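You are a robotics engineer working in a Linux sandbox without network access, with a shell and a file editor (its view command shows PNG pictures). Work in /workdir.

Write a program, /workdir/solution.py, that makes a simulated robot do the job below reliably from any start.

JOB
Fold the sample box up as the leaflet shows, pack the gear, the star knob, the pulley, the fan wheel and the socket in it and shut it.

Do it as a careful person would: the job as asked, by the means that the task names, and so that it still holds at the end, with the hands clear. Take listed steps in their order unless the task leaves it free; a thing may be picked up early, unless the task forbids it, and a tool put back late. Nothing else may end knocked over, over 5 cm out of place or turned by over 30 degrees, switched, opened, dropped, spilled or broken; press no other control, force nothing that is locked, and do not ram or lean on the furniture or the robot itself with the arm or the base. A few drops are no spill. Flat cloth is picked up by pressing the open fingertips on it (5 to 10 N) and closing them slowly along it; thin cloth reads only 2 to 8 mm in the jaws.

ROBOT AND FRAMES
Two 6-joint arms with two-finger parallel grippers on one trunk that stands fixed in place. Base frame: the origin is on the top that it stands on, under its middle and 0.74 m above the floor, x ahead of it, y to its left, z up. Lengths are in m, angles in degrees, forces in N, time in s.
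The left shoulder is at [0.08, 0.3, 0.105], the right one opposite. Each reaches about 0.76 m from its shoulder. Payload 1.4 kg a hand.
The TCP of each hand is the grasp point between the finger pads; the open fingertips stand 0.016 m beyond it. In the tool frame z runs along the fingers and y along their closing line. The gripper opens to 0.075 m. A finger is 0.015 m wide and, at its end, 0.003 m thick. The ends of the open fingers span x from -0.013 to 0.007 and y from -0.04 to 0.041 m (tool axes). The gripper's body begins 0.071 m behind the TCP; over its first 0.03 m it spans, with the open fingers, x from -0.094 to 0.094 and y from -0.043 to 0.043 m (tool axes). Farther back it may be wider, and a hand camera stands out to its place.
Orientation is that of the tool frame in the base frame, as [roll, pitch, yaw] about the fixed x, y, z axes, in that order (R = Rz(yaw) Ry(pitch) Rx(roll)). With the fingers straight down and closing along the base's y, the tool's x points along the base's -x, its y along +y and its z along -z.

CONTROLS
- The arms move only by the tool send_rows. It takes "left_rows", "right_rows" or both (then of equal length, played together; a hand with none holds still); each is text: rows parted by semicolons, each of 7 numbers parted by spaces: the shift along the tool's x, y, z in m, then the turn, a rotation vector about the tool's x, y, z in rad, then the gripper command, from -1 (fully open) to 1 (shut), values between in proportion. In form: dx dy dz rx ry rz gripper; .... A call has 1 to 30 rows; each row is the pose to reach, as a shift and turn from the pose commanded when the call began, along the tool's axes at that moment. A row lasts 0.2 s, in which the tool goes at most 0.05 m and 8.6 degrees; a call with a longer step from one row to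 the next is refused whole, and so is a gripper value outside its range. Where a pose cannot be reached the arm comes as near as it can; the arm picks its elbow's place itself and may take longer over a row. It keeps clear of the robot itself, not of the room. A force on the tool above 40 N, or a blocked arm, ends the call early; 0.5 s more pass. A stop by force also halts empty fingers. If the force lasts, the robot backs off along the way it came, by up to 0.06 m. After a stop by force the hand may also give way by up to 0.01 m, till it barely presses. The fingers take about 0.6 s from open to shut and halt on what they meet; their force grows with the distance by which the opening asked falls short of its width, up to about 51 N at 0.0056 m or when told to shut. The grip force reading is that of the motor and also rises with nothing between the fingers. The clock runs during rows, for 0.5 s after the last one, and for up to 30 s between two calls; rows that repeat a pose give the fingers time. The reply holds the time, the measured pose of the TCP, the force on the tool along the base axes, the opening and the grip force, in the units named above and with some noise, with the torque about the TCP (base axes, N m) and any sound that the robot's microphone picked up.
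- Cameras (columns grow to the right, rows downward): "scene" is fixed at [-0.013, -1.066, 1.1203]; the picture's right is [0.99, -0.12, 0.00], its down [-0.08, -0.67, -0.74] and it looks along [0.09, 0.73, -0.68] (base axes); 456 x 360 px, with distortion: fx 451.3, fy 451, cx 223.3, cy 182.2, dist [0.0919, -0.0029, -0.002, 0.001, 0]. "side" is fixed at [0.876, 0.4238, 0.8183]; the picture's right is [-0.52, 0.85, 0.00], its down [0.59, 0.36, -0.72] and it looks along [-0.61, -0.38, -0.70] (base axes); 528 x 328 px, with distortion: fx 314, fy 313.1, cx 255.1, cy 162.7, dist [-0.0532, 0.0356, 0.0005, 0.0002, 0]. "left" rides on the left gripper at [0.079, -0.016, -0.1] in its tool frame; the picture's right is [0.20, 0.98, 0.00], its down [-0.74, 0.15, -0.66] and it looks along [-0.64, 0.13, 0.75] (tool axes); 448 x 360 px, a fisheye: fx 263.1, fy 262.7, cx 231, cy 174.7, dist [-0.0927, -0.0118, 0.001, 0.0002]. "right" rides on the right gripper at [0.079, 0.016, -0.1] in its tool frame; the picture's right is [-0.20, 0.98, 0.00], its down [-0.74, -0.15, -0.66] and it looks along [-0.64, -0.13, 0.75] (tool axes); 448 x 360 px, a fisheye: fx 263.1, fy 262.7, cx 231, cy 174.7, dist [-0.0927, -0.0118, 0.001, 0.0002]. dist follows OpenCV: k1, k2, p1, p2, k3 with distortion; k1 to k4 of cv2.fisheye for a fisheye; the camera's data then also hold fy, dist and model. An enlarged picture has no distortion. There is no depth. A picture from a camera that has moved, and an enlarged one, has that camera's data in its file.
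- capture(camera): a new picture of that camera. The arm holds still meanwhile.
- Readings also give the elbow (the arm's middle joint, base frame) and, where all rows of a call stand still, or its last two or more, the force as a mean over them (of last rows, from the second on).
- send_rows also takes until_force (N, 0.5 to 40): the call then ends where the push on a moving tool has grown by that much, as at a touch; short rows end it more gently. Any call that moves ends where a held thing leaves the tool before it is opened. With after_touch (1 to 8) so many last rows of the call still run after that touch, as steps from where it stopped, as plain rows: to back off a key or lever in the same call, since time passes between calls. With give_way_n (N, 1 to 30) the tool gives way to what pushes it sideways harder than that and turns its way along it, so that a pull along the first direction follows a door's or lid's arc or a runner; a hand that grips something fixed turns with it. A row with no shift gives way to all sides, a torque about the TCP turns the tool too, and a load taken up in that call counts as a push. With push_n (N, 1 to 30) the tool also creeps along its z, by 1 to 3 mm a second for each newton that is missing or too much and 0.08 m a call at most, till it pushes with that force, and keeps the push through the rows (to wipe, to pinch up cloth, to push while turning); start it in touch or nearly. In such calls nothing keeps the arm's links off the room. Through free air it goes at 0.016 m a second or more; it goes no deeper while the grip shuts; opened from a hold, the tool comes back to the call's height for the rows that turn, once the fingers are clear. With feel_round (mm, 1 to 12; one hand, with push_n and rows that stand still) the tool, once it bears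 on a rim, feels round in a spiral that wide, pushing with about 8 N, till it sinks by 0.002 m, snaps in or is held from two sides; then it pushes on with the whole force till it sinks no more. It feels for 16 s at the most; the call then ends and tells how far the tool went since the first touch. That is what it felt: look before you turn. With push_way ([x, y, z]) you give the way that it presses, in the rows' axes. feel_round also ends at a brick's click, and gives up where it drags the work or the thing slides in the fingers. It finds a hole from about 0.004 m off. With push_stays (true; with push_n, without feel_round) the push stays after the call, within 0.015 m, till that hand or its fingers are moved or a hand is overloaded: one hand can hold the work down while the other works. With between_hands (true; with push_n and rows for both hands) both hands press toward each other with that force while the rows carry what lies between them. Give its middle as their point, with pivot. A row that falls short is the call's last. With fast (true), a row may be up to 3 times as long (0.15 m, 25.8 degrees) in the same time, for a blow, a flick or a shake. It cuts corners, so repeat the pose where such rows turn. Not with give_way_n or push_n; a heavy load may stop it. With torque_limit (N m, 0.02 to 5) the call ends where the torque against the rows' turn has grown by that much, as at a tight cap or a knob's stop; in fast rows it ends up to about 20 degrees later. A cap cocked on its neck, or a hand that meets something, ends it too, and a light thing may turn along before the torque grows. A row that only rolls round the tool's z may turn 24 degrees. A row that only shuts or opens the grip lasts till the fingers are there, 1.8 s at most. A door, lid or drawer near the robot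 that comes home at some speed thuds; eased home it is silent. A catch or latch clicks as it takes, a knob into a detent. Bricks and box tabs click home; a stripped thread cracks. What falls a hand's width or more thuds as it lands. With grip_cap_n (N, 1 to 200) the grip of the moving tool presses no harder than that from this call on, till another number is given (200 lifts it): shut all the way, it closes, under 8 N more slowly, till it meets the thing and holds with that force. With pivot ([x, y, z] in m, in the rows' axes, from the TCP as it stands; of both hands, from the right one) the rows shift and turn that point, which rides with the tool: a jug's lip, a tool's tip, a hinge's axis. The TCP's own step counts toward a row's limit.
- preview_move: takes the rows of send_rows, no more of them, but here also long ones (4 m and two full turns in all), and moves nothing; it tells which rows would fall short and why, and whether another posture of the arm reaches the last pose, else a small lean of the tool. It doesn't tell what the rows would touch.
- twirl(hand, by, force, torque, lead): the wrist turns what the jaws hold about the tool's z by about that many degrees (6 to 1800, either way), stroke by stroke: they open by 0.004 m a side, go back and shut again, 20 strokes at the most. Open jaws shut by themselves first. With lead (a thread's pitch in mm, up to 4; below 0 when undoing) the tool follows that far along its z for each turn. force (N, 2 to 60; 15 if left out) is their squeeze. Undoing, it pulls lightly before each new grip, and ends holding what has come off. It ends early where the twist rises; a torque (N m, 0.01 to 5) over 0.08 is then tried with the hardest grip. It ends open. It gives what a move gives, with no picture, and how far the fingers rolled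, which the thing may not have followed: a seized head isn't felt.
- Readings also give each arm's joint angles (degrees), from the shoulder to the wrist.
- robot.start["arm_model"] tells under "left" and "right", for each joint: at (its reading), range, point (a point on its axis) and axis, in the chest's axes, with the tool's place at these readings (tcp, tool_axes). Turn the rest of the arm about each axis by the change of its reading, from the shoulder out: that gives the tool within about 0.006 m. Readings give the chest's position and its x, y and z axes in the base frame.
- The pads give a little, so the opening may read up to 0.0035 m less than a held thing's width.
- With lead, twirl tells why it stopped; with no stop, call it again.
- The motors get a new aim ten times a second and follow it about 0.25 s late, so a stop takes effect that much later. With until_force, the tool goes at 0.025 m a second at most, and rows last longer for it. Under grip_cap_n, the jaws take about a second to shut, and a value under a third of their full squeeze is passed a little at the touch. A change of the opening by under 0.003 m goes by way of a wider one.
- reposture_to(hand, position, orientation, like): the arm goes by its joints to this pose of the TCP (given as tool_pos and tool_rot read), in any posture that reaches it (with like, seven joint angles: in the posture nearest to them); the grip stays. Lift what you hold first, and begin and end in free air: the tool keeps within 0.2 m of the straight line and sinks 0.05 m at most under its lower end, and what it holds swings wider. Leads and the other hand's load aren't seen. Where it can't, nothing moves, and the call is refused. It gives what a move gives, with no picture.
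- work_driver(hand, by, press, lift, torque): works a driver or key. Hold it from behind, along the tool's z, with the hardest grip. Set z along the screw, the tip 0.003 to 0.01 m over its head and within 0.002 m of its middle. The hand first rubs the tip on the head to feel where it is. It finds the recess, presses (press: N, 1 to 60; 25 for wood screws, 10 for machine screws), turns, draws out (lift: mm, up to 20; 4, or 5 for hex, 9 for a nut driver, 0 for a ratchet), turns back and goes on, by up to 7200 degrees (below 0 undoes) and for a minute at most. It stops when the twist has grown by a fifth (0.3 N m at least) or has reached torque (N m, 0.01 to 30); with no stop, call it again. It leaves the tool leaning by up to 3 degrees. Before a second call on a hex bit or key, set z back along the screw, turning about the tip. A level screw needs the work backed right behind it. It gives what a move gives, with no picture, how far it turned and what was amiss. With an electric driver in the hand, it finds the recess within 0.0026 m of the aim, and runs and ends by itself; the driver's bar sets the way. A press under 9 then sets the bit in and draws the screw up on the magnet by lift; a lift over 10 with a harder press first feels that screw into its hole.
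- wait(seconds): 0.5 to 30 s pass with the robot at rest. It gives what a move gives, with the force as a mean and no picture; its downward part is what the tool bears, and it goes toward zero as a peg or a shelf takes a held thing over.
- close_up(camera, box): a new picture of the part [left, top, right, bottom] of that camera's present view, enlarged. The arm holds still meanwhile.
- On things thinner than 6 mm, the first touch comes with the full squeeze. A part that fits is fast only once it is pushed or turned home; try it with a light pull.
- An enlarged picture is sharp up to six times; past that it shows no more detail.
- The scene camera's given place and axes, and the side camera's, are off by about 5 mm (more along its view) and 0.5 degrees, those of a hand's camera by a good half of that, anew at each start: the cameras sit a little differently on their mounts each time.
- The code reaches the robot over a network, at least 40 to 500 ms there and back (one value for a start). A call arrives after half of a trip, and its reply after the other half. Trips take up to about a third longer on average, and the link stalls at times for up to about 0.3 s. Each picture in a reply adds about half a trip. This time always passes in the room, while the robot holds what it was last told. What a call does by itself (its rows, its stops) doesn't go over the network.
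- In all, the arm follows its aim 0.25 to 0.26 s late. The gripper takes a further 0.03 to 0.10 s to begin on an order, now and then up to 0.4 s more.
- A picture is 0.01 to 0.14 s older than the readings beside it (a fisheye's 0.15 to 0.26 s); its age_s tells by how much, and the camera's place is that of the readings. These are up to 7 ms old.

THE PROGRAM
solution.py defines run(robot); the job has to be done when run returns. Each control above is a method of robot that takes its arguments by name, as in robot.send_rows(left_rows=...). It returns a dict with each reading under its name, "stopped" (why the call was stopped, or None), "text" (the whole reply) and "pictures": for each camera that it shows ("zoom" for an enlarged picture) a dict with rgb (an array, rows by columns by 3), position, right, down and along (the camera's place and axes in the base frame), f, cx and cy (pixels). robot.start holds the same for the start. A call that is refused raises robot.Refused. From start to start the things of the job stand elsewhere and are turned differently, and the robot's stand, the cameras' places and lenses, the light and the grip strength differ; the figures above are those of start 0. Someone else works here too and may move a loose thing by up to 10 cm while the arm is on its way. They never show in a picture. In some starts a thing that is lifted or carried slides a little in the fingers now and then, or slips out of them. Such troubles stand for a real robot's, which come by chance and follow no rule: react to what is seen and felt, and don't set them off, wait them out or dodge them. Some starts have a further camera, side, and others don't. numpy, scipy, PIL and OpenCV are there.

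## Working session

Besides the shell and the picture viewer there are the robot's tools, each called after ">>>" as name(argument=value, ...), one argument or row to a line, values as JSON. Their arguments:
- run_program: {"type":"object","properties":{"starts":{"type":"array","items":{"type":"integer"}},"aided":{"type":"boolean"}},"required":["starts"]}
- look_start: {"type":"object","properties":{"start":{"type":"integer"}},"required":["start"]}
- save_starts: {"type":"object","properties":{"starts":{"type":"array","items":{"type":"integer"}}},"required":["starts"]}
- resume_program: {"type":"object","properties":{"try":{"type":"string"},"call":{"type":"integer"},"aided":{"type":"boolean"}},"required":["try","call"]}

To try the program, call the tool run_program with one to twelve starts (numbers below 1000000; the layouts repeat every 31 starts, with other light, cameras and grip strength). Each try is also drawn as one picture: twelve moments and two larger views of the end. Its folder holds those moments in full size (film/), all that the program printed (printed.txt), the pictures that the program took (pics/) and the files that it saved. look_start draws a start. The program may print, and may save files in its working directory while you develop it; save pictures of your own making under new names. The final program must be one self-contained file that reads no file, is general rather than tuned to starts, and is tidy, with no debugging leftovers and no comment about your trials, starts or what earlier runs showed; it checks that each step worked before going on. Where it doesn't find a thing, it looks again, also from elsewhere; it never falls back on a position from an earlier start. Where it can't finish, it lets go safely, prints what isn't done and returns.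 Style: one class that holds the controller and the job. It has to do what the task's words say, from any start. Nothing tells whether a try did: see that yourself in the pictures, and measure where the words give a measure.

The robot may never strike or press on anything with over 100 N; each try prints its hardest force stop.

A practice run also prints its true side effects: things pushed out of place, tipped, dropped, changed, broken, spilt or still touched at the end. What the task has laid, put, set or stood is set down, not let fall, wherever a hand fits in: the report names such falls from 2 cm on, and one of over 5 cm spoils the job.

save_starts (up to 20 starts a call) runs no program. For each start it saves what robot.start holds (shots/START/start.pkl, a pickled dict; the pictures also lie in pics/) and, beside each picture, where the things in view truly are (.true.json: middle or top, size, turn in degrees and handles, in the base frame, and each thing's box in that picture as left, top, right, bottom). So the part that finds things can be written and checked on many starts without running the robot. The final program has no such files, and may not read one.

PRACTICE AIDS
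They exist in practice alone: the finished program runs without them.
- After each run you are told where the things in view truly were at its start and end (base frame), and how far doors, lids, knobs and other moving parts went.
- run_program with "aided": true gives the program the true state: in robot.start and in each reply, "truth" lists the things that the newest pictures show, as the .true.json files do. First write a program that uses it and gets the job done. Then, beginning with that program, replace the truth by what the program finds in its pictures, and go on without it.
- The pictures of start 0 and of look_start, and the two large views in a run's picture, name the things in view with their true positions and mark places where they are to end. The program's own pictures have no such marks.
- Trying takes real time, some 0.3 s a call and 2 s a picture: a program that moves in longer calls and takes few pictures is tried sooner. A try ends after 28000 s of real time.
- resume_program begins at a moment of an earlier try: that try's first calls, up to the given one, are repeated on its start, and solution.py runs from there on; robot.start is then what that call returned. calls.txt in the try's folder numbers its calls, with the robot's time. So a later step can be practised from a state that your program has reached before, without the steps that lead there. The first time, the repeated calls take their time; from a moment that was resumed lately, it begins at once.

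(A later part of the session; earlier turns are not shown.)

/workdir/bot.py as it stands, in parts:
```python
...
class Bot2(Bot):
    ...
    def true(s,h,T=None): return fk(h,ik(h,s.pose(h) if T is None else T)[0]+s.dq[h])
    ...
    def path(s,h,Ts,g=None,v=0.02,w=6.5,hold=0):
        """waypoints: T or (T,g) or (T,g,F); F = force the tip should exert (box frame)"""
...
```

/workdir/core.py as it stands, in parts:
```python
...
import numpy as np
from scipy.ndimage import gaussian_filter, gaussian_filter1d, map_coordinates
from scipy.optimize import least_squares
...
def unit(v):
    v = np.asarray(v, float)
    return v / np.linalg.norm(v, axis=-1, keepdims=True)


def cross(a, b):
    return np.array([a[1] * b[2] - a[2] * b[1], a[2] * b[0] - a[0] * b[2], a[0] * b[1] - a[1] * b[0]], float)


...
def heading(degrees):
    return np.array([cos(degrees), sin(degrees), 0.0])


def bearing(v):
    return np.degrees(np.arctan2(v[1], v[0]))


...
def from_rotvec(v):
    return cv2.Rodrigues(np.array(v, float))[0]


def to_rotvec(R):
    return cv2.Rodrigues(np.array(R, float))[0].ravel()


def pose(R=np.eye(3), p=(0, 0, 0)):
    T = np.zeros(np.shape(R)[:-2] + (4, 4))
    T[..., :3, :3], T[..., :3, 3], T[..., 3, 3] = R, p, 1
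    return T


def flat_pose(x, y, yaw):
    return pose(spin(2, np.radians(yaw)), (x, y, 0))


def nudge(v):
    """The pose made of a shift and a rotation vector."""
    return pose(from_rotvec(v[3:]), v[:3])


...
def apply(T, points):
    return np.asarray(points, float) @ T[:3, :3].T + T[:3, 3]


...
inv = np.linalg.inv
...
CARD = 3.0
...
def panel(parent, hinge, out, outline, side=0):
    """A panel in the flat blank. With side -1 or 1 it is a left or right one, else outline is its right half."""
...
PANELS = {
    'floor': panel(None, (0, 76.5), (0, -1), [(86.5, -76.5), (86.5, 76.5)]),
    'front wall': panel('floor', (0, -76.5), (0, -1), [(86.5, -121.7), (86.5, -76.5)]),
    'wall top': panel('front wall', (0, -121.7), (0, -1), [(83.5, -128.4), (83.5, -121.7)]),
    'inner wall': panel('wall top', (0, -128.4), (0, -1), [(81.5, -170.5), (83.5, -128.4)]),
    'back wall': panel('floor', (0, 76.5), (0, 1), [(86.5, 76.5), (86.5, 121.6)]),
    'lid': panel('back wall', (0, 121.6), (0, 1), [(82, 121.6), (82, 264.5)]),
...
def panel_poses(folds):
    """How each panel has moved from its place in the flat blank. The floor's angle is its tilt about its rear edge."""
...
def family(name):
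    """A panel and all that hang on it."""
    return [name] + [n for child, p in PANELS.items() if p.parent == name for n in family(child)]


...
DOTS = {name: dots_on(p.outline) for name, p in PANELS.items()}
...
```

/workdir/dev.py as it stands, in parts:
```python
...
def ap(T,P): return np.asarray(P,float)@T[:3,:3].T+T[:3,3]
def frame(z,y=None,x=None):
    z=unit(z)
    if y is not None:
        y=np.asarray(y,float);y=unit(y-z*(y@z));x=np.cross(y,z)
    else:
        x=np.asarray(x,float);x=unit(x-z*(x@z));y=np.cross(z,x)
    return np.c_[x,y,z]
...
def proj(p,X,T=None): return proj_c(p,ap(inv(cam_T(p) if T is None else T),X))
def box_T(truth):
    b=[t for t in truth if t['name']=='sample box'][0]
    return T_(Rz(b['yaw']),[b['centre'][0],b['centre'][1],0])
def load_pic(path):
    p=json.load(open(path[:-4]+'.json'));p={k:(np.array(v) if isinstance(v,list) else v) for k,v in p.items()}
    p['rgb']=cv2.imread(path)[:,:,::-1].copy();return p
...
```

View /workdir/v/a.png

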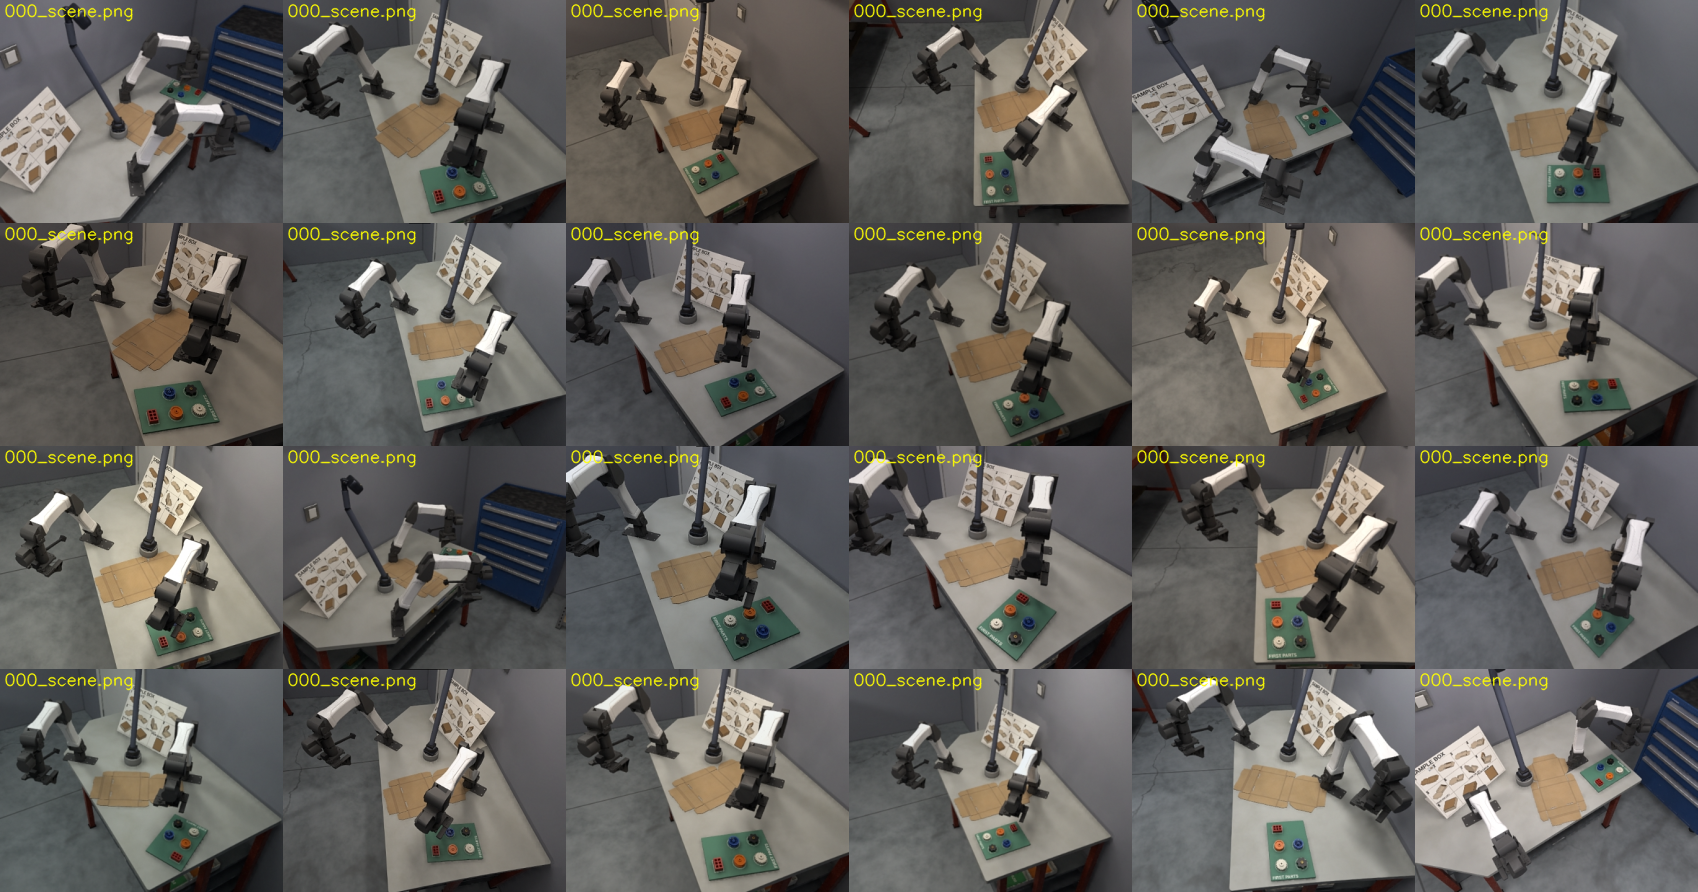

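```bash
cd /workdir && df -h /workdir | tail -1 && free -g | head -2 && cat > /tmp/c1.py <<'EOF'
import sys;sys.path.insert(0,'/workdir')
from dev import *
import core
np.set_printoptions(precision=2,suppress=True)
D=np.vstack(list(core.DOTS.values()))/1000
for s in range(0,31,2):
    tr=[]
    for c in('scene','side','left','right'): tr+=json.load(open(f'shots/{s}/pics/000_{c}.true.json'))['things']
    B=box_T(tr);o=''
    for c in('scene','side','left','right'):
        p=load_pic(f'shots/{s}/pics/000_{c}.png');a=cv2.GaussianBlur(p['rgb'].astype(np.float32),(0,0),1)
        L=np.log(a+4);ch=np.dstack([L[...,0]-L[...,2],L[...,0]-L[...,1]]);lum=a.mean(2)
        m=(lum>np.percentile(lum,50))&(np.abs(ch[...,0])<.4);g=np.median(ch[m],0)
        uv=np.int32(proj(p,ap(B,D)));H,W=lum.shape;uv=uv[(uv[:,0]>0)&(uv[:,0]<W)&(uv[:,1]>0)&(uv[:,1]<H)]
        v=ch[uv[:,1],uv[:,0]]-g;l=lum[uv[:,1],uv[:,0]];k=v[:,0]>.35
        o+='%s g%s c%s l%3.0f | '%(c[:2],g,np.median(v[k],0) if k.sum()>10 else '-',np.median(l[k]) if k.sum()>10 else 0)
    print(s,o)
print({k:v for k,v in pickle.load(open('shots/1/start.pkl','rb'))['pictures']['left'].items() if k!='rgb'})
EOF
python3 /tmp/c1.py; cat runs/048_start1/pics/$(ls runs/048_start1/pics | grep json | head -1); cat shots/1/pics/000_scene.true.json | head -c 2500
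```

```text
/dev/vda        252G  1.9G   80G   3% /
               total        used        free      shared  buff/cache   available
Mem:               3           0           3           0           0           3
0 sc g[0.05 0.02] c[0.42 0.18] l123 | si g[-0.14 -0.06] c[0.52 0.19] l100 | le g[0.05 0.03] c- l  0 | ri g[-0.1  -0.05] c[0.49 0.21] l106 | 
2 sc g[0.19 0.1 ] c[0.5  0.19] l101 | si g[0.15 0.07] c[0.48 0.19] l 84 | le g[0.21 0.08] c[0.43 0.19] l101 | ri g[0.12 0.05] c[0.52 0.22] l108 | 
4 sc g[-0.01  0.  ] c[0.46 0.19] l 98 | si g[-0.13 -0.05] c[0.51 0.2 ] l103 | le g[0.08 0.04] c[0.42 0.19] l112 | ri g[-0.06 -0.03] c[0.51 0.22] l110 | 
6 sc g[0.18 0.07] c[0.44 0.19] l 93 | si g[0.18 0.08] c[0.43 0.18] l111 | le g[0.13 0.05] c[0.43 0.19] l 90 | ri g[0.07 0.03] c[0.5  0.21] l105 | 
8 sc g[0.03 0.02] c[0.44 0.19] l104 | si g[-0.17 -0.06] c[0.51 0.19] l111 | le g[ 0.03 -0.01] c[0.42 0.19] l121 | ri g[-0.09 -0.04] c- l  0 | 
10 sc g[0.12 0.08] c[0.51 0.18] l131 | si g[0.09 0.06] c[0.48 0.18] l125 | le g[0.21 0.09] c[0.43 0.17] l120 | ri g[0.12 0.05] c[0.5 0.2] l157 | 
12 sc g[0.12 0.03] c[0.42 0.17] l147 | si g[0.14 0.05] c[0.43 0.17] l126 | le g[0.12 0.02] c[0.43 0.18] l144 | ri g[ 0.03 -0.01] c[0.49 0.2 ] l162 | 
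14 sc g[ 0.   -0.02] c[0.43 0.18] l108 | si g[-0.1  -0.04] c[0.51 0.19] l127 | le g[0.14 0.06] c[0.42 0.18] l122 | ri g[-0.01 -0.01] c[0.51 0.2 ] l109 | 
16 sc g[0.15 0.06] c[0.43 0.18] l124 | si g[0.08 0.07] c[0.51 0.19] l110 | le g[0.09 0.02] c[0.42 0.18] l128 | ri g[0.05 0.02] c[0.5 0.2] l149 | 
18 sc g[ 0.02 -0.03] c[0.43 0.19] l115 | si g[0.11 0.02] c[0.43 0.19] l104 | le g[0.13 0.03] c[0.43 0.18] l111 | ri g[-0.04 -0.06] c[0.51 0.22] l131 | 
20 sc g[0.09 0.03] c[0.42 0.17] l131 | si g[0.1  0.04] c[0.43 0.17] l133 | le g[0.08 0.03] c[0.41 0.17] l144 | ri g[-0.1  -0.07] c[0.5  0.22] l 82 | 
22 sc g[0.04 0.  ] c[0.41 0.17] l138 | si g[-0.07 -0.02] c[0.5  0.18] l134 | le g[0.05 0.  ] c[0.41 0.16] l149 | ri g[-0.09 -0.09] c[0.49 0.21] l136 | 
24 sc g[-0.06 -0.02] c[0.5  0.17] l130 | si g[0.17 0.11] c[0.5  0.17] l133 | le g[0.11 0.07] c[0.49 0.19] l122 | ri g[0.07 0.04] c[0.49 0.2 ] l133 | 
26 sc g[0.02 0.  ] c[0.51 0.19] l107 | si g[0.16 0.03] c[0.41 0.18] l145 | le g[0.18 0.04] c[0.43 0.19] l100 | ri g[ 0.03 -0.02] c[0.51 0.22] l129 | 
28 sc g[-0.   -0.01] c[0.42 0.17] l117 | si g[ 0.   -0.01] c[0.49 0.18] l110 | le g[-0.03 -0.03] c[0.41 0.17] l131 | ri g[-0.1  -0.05] c[0.5 0.2] l144 | 
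30 sc g[0.08 0.01] c[0.44 0.19] l104 | si g[0.11 0.03] c[0.42 0.18] l113 | le g[-0.03 -0.04] c- l  0 | ri g[0.1  0.01] c[0.44 0.19] l 82 | 
{'position': array([0.32, 0.28, 0.23]), 'right': array([-0.21,  0.98, -0.  ]), 'down': array([0.74, 0.16, 0.66]), 'along': array([ 0.64,  0.13, -0.75]), 'f': 263.1, 'cx': 231.0, 'cy': 174.7, 'fy': 262.7, 'dist': array([-0.09, -0.01,  0.  ,  0.  ]), 'model': 'fisheye', 'age_s': 0.228}
{"position": [-0.1826, -1.3908, 1.2551], "right": [0.9727, -0.232, 0.0], "down": [-0.1424, -0.5974, -0.7892], "along": [0.1831, 0.7677, -0.6141], "f": 2391.9, "cx": 78.0, "cy": 128.7, "age_s": 0.036}{"time_s": 0.0, "things": [{"name": "sample box", "centre": [0.224, 0.011, 0.002], "size": [0.173, 0.153, 0.003], "yaw": 70.0, "tilt": 0, "foot_top_z": [0.0, 0.003], "box": [172, 178, 250, 236]}, {"name": "gear", "centre": [0.411, 0.369, 0.017], "size": [0.04, 0.04, 0.018], "yaw": -142.0, "tilt": 0, "foot_top_z": [0.008, 0.026], "box": [307, 292, 327, 313]}, {"name": "sample box inside", "top": [0.223, 0.011, 0.003], "size": [0.146, 0.116], "yaw": 70.0}, {"name": "star knob", "centre": [0.348, 0.32, 0.017], "size": [0.038, 0.038, 0.018], "yaw": -142.0, "tilt": 0, "foot_top_z": [0.008, 0.026], "box": [294, 267, 310, 282]}, {"name": "pulley", "centre": [0.459, 0.308, 0.017], "size": [0.04, 0.04, 0.018], "yaw": -142.0, "tilt": 0, "foot_top_z": [0.008, 0.026], "box": [275, 299, 294, 320]}, {"name": "fan wheel", "centre": [0.396, 0.258, 0.017], "size": [0.04, 0.04, 0.018], "yaw": -142.0, "tilt": 0, "foot_top_z": [0.008, 0.026], "box": [264, 269, 281, 288]}, {"name": "socket", "centre": [0.507, 0.246, 0.017], "size": [0.04, 0.028, 0.018], "yaw": -142.0, "tilt": 0, "foot_top_z": [0.008, 0.026], "box": [243, 305, 260, 329]}, {"name": "sample board", "centre": [0.424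, 0.288, 0.004], "size": [0.17, 0.25, 0.008], "yaw": -142.0, "tilt": 0, "foot_top_z": [0.0, 0.008], "box": [220, 259, 348, 346]}, {"name": "sample box left front ear", "centre": [0.283, -0.126, 0.002], "handles": [[0.307, -0.125, 0.002]], "moves": "turns", "axis": [-0.34, -0.94, 0.0], "pivot": [0.256, -0.117, 0.002], "now": -0.0, "shut_open": [90.0, 0.0], "box": [151, 196, 172, 213]}, {"name": "sample box right front ear", "centre": [0.357, 0.079, 0.002], "handles": [[0.376, 0.067, 0.002]], "moves": "turns", "axis": [-0.34, -0.94, 0.0], "pivot": [0.33, 0.089, 0.002], "now": -0.0, "shut_open": [90.0, 0.0], "box": [199, 235, 225, 255]}, {"name": "sample box right side", "centre": [0.261, 0.114, 0.002], "moves": "turns", "axis": [0.94, -0.34, 0.0], "pivot": [0.254, 0.092, 0.002], "now": 0.0, "shut_open": [90.0, 0.0], "box": [214, 207, 262, 244]}, {"name": "sample box inner wall", "centre": [0.366, -0.04, 0.002], "handles": [[0.379, -0.045, 0.002]], "moves": "turns", "axis": [-0.34, -0.94, 0.0], "pivot": [0.345, -0.033, 0.002], "now": 0.0, "shut_open": [90.0, 0.0], "box": [147, 212, 199, 255]}, {"name": "sample box wall top", "centre": [0.342, -0.032, 0.002], "moves": "turns", "axis": [-0.34, -0.94, 0.0], "pivot": [0.339, -0.03, 0.002], "now": -0.0, "shut_open": [90.0, 0.0], "box": [159, 212, 200, 246]}, {"
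```

```bash
cd /workdir && cat mk.sh && python3 - <<'EOF'
p='src/a_geo.py';s=open(p).read()
s=s.replace("""    'inner wall': panel('wall top', (0, -128.4), (0, -1), [(81.5, -170.5), (83.5, -128.4)]),""",
"""    'inner wall': panel('wall top', (0, -128.4), (0, -1),
                        [(33, -170.5), (34, -173.5), (65, -173.5), (66, -170.5), (81.5, -170.5), (83.5, -128.4)]),""")
open(p,'w').write(s)
EOF
cat > src/b_see.py <<'EOF'


# ---------------------------------------------------------------- seeing

View = namedtuple('View', 'picture pose colour card shade blockers')
Edges = namedtuple('Edges', 'points across owner outer')

NAMES = list(PANELS)
PLAN_CORNER = np.array([-140, -180])


def blank_plan():
    """The flat blank, a pixel a millimetre, with each panel's number."""
    plan = np.full((490, 280), 255, np.uint8)
    for number, p in enumerate(PANELS.values()):
        cv2.fillPoly(plan, [np.int32(np.round(p.outline[:, :2] - PLAN_CORNER))], number)
    return plan


def blank_rims():
    """Points along the panels' edges in the flat blank: rows of place, outward direction and panel number."""
    rows = []
    for number, p in enumerate(PANELS.values()):
        for a, b in zip(p.outline, np.roll(p.outline, -1, 0)):
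            count = int(np.linalg.norm(b - a) / 6)
            rows += [(*(a + (b - a) * (k + 0.5) / count), *cross(unit(b - a), Z), number) for k in range(count)]
    return np.array(rows)


PLAN, RIMS = blank_plan(), blank_rims()
SWINGS = np.array([[other in family(name) and not (name == 'floor' and other in family('back wall')) for name in NAMES]
                   for other in NAMES])


def camera_pose(picture):
    axes = np.array([picture[axis] for axis in ('right', 'down', 'along')], float).T
    return pose(from_rotvec(to_rotvec(axes)), np.multiply(picture['position'], 1000))


def grey_of(rgb):
    """The logarithmic colour cast of a picture that is mostly grey."""
    logs = np.log(cv2.GaussianBlur(np.float32(rgb), (0, 0), 1) + 4).reshape(-1, 3)
    cast = logs - logs.mean(1, keepdims=True)
    return np.median(cast[(logs[:, 1] > np.median(logs[:, 1])) & (np.abs(cast[:, 0] - cast[:, 2]) < 0.4)], 0)


def ramp(values, low, high):
    return np.clip((values - low) / (high - low), 0, 1)


def make_view(picture, camera, grey, blockers):
    colour = np.log(cv2.GaussianBlur(np.float32(picture['rgb']), (0, 0), 0.8) + 4) - np.float32(grey)
    warmth, redness = colour[..., 0] - colour[..., 2], colour[..., 0] - colour[..., 1]
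    card = ramp(warmth, 0.13, 0.40) * ramp(redness - 0.6 * warmth, 0.12, 0.02) * ramp(redness, -0.05, 0.03)
    near = np.linalg.norm(blockers[:, :3] - camera[:3, 3], axis=1) < blockers[:, 3] + 35
    return View(picture, camera, colour, card, colour[..., :2].mean(-1), blockers[~near])


def pixels(view, points):
    """Where points of the base frame show in a view."""
    lens = view.picture
    x, y, z = np.moveaxis(apply(inv(view.pose), points), -1, 0)
    k = lens.get('dist', np.zeros(5))
    if lens.get('model') == 'fisheye':
        radius = np.hypot(x, y) + 1e-9
        angle = np.arctan2(radius, z)
        scale = np.where(angle < 1.05, angle * np.polyval([*k[::-1], 1], angle ** 2), 9) / radius
        x, y = x * scale, y * scale
    else:
        x, y = x / np.maximum(z, 1), y / np.maximum(z, 1)
        square = np.minimum(x * x + y * y, 1.2)
        scale = np.polyval([k[4], k[1], k[0], 1], square) + 2 * (k[2] * y + k[3] * x)
        x, y = x * scale + k[3] * square, y * scale + k[2] * square
    return np.stack([lens['cx'] + lens['f'] * x, lens['cy'] + lens.get('fy', lens['f']) * y], -1)


def lookup(image, uv):
    """The image's values at pixel positions; NaN outside it."""
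    return map_coordinates(image, [uv[..., 1], uv[..., 0]], order=1, cval=np.nan)


def in_sight(view, points):
    """Which points (n, 3) lie in the picture and are not hidden by the robot."""
    rays, balls = points - view.pose[:3, 3], view.blockers[:, :3] - view.pose[:3, 3]
    ahead = unit(rays) @ balls.T
    nearest = np.clip(ahead, 0, np.linalg.norm(rays, axis=1, keepdims=True))
    hidden = ((balls ** 2).sum(1) - 2 * nearest * ahead + nearest ** 2 < view.blockers[:, 3] ** 2).any(1)
    uv = pixels(view, points)
    return ~hidden & ((uv > 4) & (uv < np.array(view.card.shape[::-1]) - 5)).all(1)


def card_depth(poses, eye, points):
    """How far behind each point its line of sight first meets the card; infinite if it doesn't."""
    eyes = np.einsum('kji,kj->ki', poses[:, :3, :3], eye - poses[:, :3, 3])[:, None]
    rays = unit(points - eye) @ poses[:, :3, :3]
    length = (CARD / 2 - eyes[..., 2]) / (rays[..., 2] + 1e-9)
    spots = eyes[..., :2] + length[..., None] * rays[..., :2] - PLAN_CORNER
    column, row = np.moveaxis(np.clip(spots + 0.5, 0, np.array(PLAN.shape[::-1]) - 1).astype(int), -1, 0)
    hit = (PLAN[row, column] == np.arange(len(poses))[:, None]) & (length > 0)
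    return np.where(hit, length, np.inf).min(0) - np.linalg.norm(points - eye, axis=1)


def placed(box, folds):
    """All panels' poses in the base frame."""
    return box @ np.array(list(panel_poses(folds).values()))


def visible_edges(view, poses, names=NAMES):
    """The card's edges that a view should show: outer ones against the background, the others against card behind."""
    rims = RIMS[np.isin(RIMS[:, 6], [NAMES.index(name) for name in names])]
    owner, eye = rims[:, 6].astype(int), view.pose[:3, 3]
    R = poses[owner, :3, :3]
    points, outward = (R @ rims[:, :3, None])[..., 0] + poses[owner, :3, 3], (R @ rims[:, 3:6, None])[..., 0]
    across = np.cross(unit(points - eye), np.cross(R[..., 2], outward))
    endwise = np.linalg.norm(across, axis=1) < 0.3
    across = unit(across) * np.where((across * outward).sum(1) < 0, -1, 1)[:, None]
    points = points + across * CARD / 2 * np.abs((across * R[..., 2]).sum(1, keepdims=True))
    behind = card_depth(poses, eye, points + 4 * across)
    keep = ~endwise & (behind > 9) & (card_depth(poses, eye, points - 2 * across) > -7) & in_sight(view, points)
    return Edges(points[keep], across[keep], owner[keep], np.isinf(behind[keep]))


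def find_edges(view, edges, reach):
    """How far from where it is expected each edge shows, within reach, and how clearly (0 to 1)."""
    uv = pixels(view, edges.points)
    step = pixels(view, edges.points + edges.across) - uv
    spacing = max(0.5, 0.5 / np.median(np.linalg.norm(step, axis=1))) if len(uv) else 1
    offsets = np.arange(-int(reach / spacing) - 5, int(reach / spacing) + 6) * spacing
    line = uv[:, None] + offsets[:, None] * step[:, None]
    card, shade = lookup(view.card, line), lookup(view.shade, line)
    inner = np.abs(shade[:, :-6] - shade[:, 6:]) / 0.5 * np.minimum(card[:, :-6], card[:, 6:])
    contrast = np.nan_to_num(np.where(edges.outer[:, None], card[:, :-6] - card[:, 6:], inner))
    contrast = (contrast[:, :-2] + 2 * contrast[:, 1:-1] + contrast[:, 2:]) / 4
    offsets = offsets[4:-4]
    peak = 1 + (np.minimum(contrast, 0.8 + contrast / 5) * (1 - 0.3 * np.abs(offsets) / offsets[-1]))[:, 1:-1].argmax(1)
    before, at, after = (contrast[np.arange(len(peak)), peak + k] for k in (-1, 0, 1))
    between = np.clip((after - before) / 2 / np.maximum(2 * at - before - after, 1e-3), -1, 1)
    return offsets[peak] + between * spacing, ramp(at, 0.15, 0.55)


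def robust_step(jacobian, misses, weights, prior, pull, scale):
    """A least-squares step that heeds outliers little, and its information matrix."""
    step = np.zeros(len(prior))
    for _ in range(4):
        trust = weights / (1 + ((misses - jacobian @ step) / scale) ** 2) ** 2
        information = jacobian.T @ (jacobian * trust[:, None])
        step = np.linalg.solve(information + np.diag(prior ** -2.0), jacobian.T @ (trust * misses) + pull / prior ** 2)
    return step, information


def fit_camera(view, box, reaches):
    """The motion of the flat blank, in its own frame, that makes it fit a view, and how sure that is."""
    motion, flat = np.eye(4), dict.fromkeys(PANELS, 0.0)
    for reach in reaches:
        edges = visible_edges(view, placed(box @ motion, flat))
        misses, clear = find_edges(view, edges, reach)
        points, across = apply(inv(box @ motion), edges.points), edges.across @ (box @ motion)[:3, :3]
        step, information = robust_step(np.c_[across, np.cross(points, across)], misses, clear * edges.outer,
                                        np.repeat([30, 0.15], 3) / reach, np.zeros(6), max(0.8, reach / 3))
        motion = motion @ nudge(step)
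    return motion, information, (clear * edges.outer * (np.abs(misses) < 1.5)).sum()


def fit_box(views, box, folds, slack, reaches=(9, 6, 4, 3)):
    """The box's pose and folds that fit the views, each fold within about its slack, and the share of outline that fits."""
    folds, moved_by = dict(folds), np.zeros(3 + len(NAMES))
    prior = np.array([15, 15, 6] + [slack[name] for name in NAMES])
    for reach in reaches:
        poses = placed(box, folds)
        found = [(edges := visible_edges(view, poses)) + find_edges(view, edges, reach) for view in views]
        points, across, owner, outer, misses, clear = (np.concatenate(column) for column in zip(*found))
        hinges = np.array([apply(T, p.hinge) for T, p in zip(poses, PANELS.values())])
        axes = np.array([T[:3, :3] @ cross(p.out, Z) for T, p in zip(poses, PANELS.values())])
        swings = (np.cross(points[:, None] - hinges, across[:, None]) * axes).sum(-1) * SWINGS[owner]
        turns = np.radians(np.c_[np.cross(points - box[:3, 3], across)[:, 2], swings])
        step, _ = robust_step(np.c_[across[:, :2], turns], misses, clear * np.where(outer, 0.5, 0.15), prior, -moved_by,
                              max(1.2, reach / 2.5))
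        moved_by += step
        box = flat_pose(*(box[:2, 3] + step[:2]), bearing(box[:, 0]) + step[2])
        folds = {name: angle + change for (name, angle), change in zip(folds.items(), step[3:])}
        folds['back wall'] += step[3]
    return box, folds, (clear * (np.abs(misses) < 2.2))[outer].sum() / (outer.sum() + 10)


def evidence(views, box, folds, names):
    """How well the views bear out these panels' places: above 0 speaks for them."""
    poses, total = placed(box, folds), 0
    dots = np.vstack([apply(poses[NAMES.index(name)], DOTS[name][::2]) for name in names])
    for view in views:
        edges = visible_edges(view, poses, names)
        total += ((find_edges(view, edges, 1.5)[1] - 0.35) * np.where(edges.outer, 1, 0.6)).sum()
        total -= (1 - lookup(view.card, pixels(view, dots[in_sight(view, dots)]))).sum() / 2
    return total


def likely_poses(views, folds, middle, radius, yaws):
    """Poses around a middle at which the box would cover the most card in the views, best first."""
    poses = panel_poses(folds)
    dots = np.vstack([apply(poses[name], DOTS[name][::6]) for name in PANELS])
    span = np.arange(-radius - 330, radius + 330, 4.0)
    grid = np.stack(np.meshgrid(middle[0] + span, middle[1] + span, [0.0], indexing='ij'), -1).reshape(-1, 3)
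    count, scores = int(radius / 2), 0
    for view in views:
        ground = np.where(in_sight(view, grid), lookup(view.card, pixels(view, grid)) - 0.5, 0).reshape(len(span), -1)
        eye, sums = view.pose[:3, 3], []
        for yaw in yaws:
            points = apply(flat_pose(*middle[:2], yaw), dots)
            shadows = eye + (points - eye) * eye[2] / (eye[2] - points[:, 2:])
            cells = np.clip((shadows[:, :2] - middle[:2] + 332) / 4, 0, len(span) - count - 1).astype(int)
            sums.append(sum(ground[i:i + count, j:j + count] for i, j in cells))
        scores = scores + np.array(sums)
    peaks = np.argwhere(scores == maximum_filter(scores, (3, 7, 7)))
    return [flat_pose(middle[0] - radius + 4 * i, middle[1] - radius + 4 * j, yaws[k])
            for k, i, j in sorted(peaks, key=lambda peak: -scores[tuple(peak)])[:4]]


def find_table_edge(views, box):
    """The outward direction of the table's edge in front of the box, and its distance from the robot."""
    bearings, distances = bearing(-box[:, 1]) + np.arange(-50, 51), np.arange(80, 400, 2.0)
    span = np.arange(-450, 450, 2.0)
    grid = np.stack(np.meshgrid(span, span, [0.0]), -1).reshape(-1, 3) + box[:3, 3]
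    scores = np.zeros((len(bearings), len(distances)))
    for view in views:
        uv = pixels(view, grid)
        warmth = view.colour[..., 0] - view.colour[..., 2]
        table = np.abs(lookup(warmth, uv)) < 0.22
        shade = np.where(table, lookup(view.shade, uv), np.nan)
        shade[table] = np.where(np.concatenate([in_sight(view, part) for part in np.array_split(grid[table], 20)]), shade[table], np.nan)
        for row, angle in zip(scores, bearings):
            lines = distances[:, None, None] * heading(angle) + np.arange(-350, 350, 5)[:, None] * heading(angle + 90)
            cut = map_coordinates(shade.reshape(len(span), -1), [lines[..., 1] / 2 + 225, lines[..., 0] / 2 + 225], order=0, cval=np.nan)
            row[2:-2] += np.clip(np.nan_to_num(cut[:-4] - cut[4:]), -0.1, 0.25).sum(1)
    i, j = np.unravel_index(gaussian_filter(scores, (0.5, 1)).argmax(), scores.shape)
    return heading(bearings[i]), distances[j] + heading(bearings[i]) @ box[:3, 3]
EOF
sed -i 's/from scipy.ndimage import gaussian_filter, gaussian_filter1d, map_coordinates/from scipy.ndimage import gaussian_filter, map_coordinates, maximum_filter/' src/a_geo.py
sh mk.sh; python3 - <<'EOF'
import sys;sys.path.insert(0,'/workdir')
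from core import *
for n,p in PANELS.items():
    o=p.outline;a=(o[:,0]*np.roll(o[:,1],-1)-o[:,1]*np.roll(o[:,0],-1)).sum()/2;print(n,round(a),end='; ')
print(len(RIMS))
EOF
```

```text
cd /workdir; cat src/[a-z]_*.py > core.py
floor 26469; front wall 7820; wall top 1119; inner wall 7138; back wall 7802; lid 23436; lid flap 5148; left side 6661; left front ear 2258; left back ear 1999; left lid wing 3984; right side 6661; right front ear 2258; right back ear 1999; right lid wing 3984; 855
```

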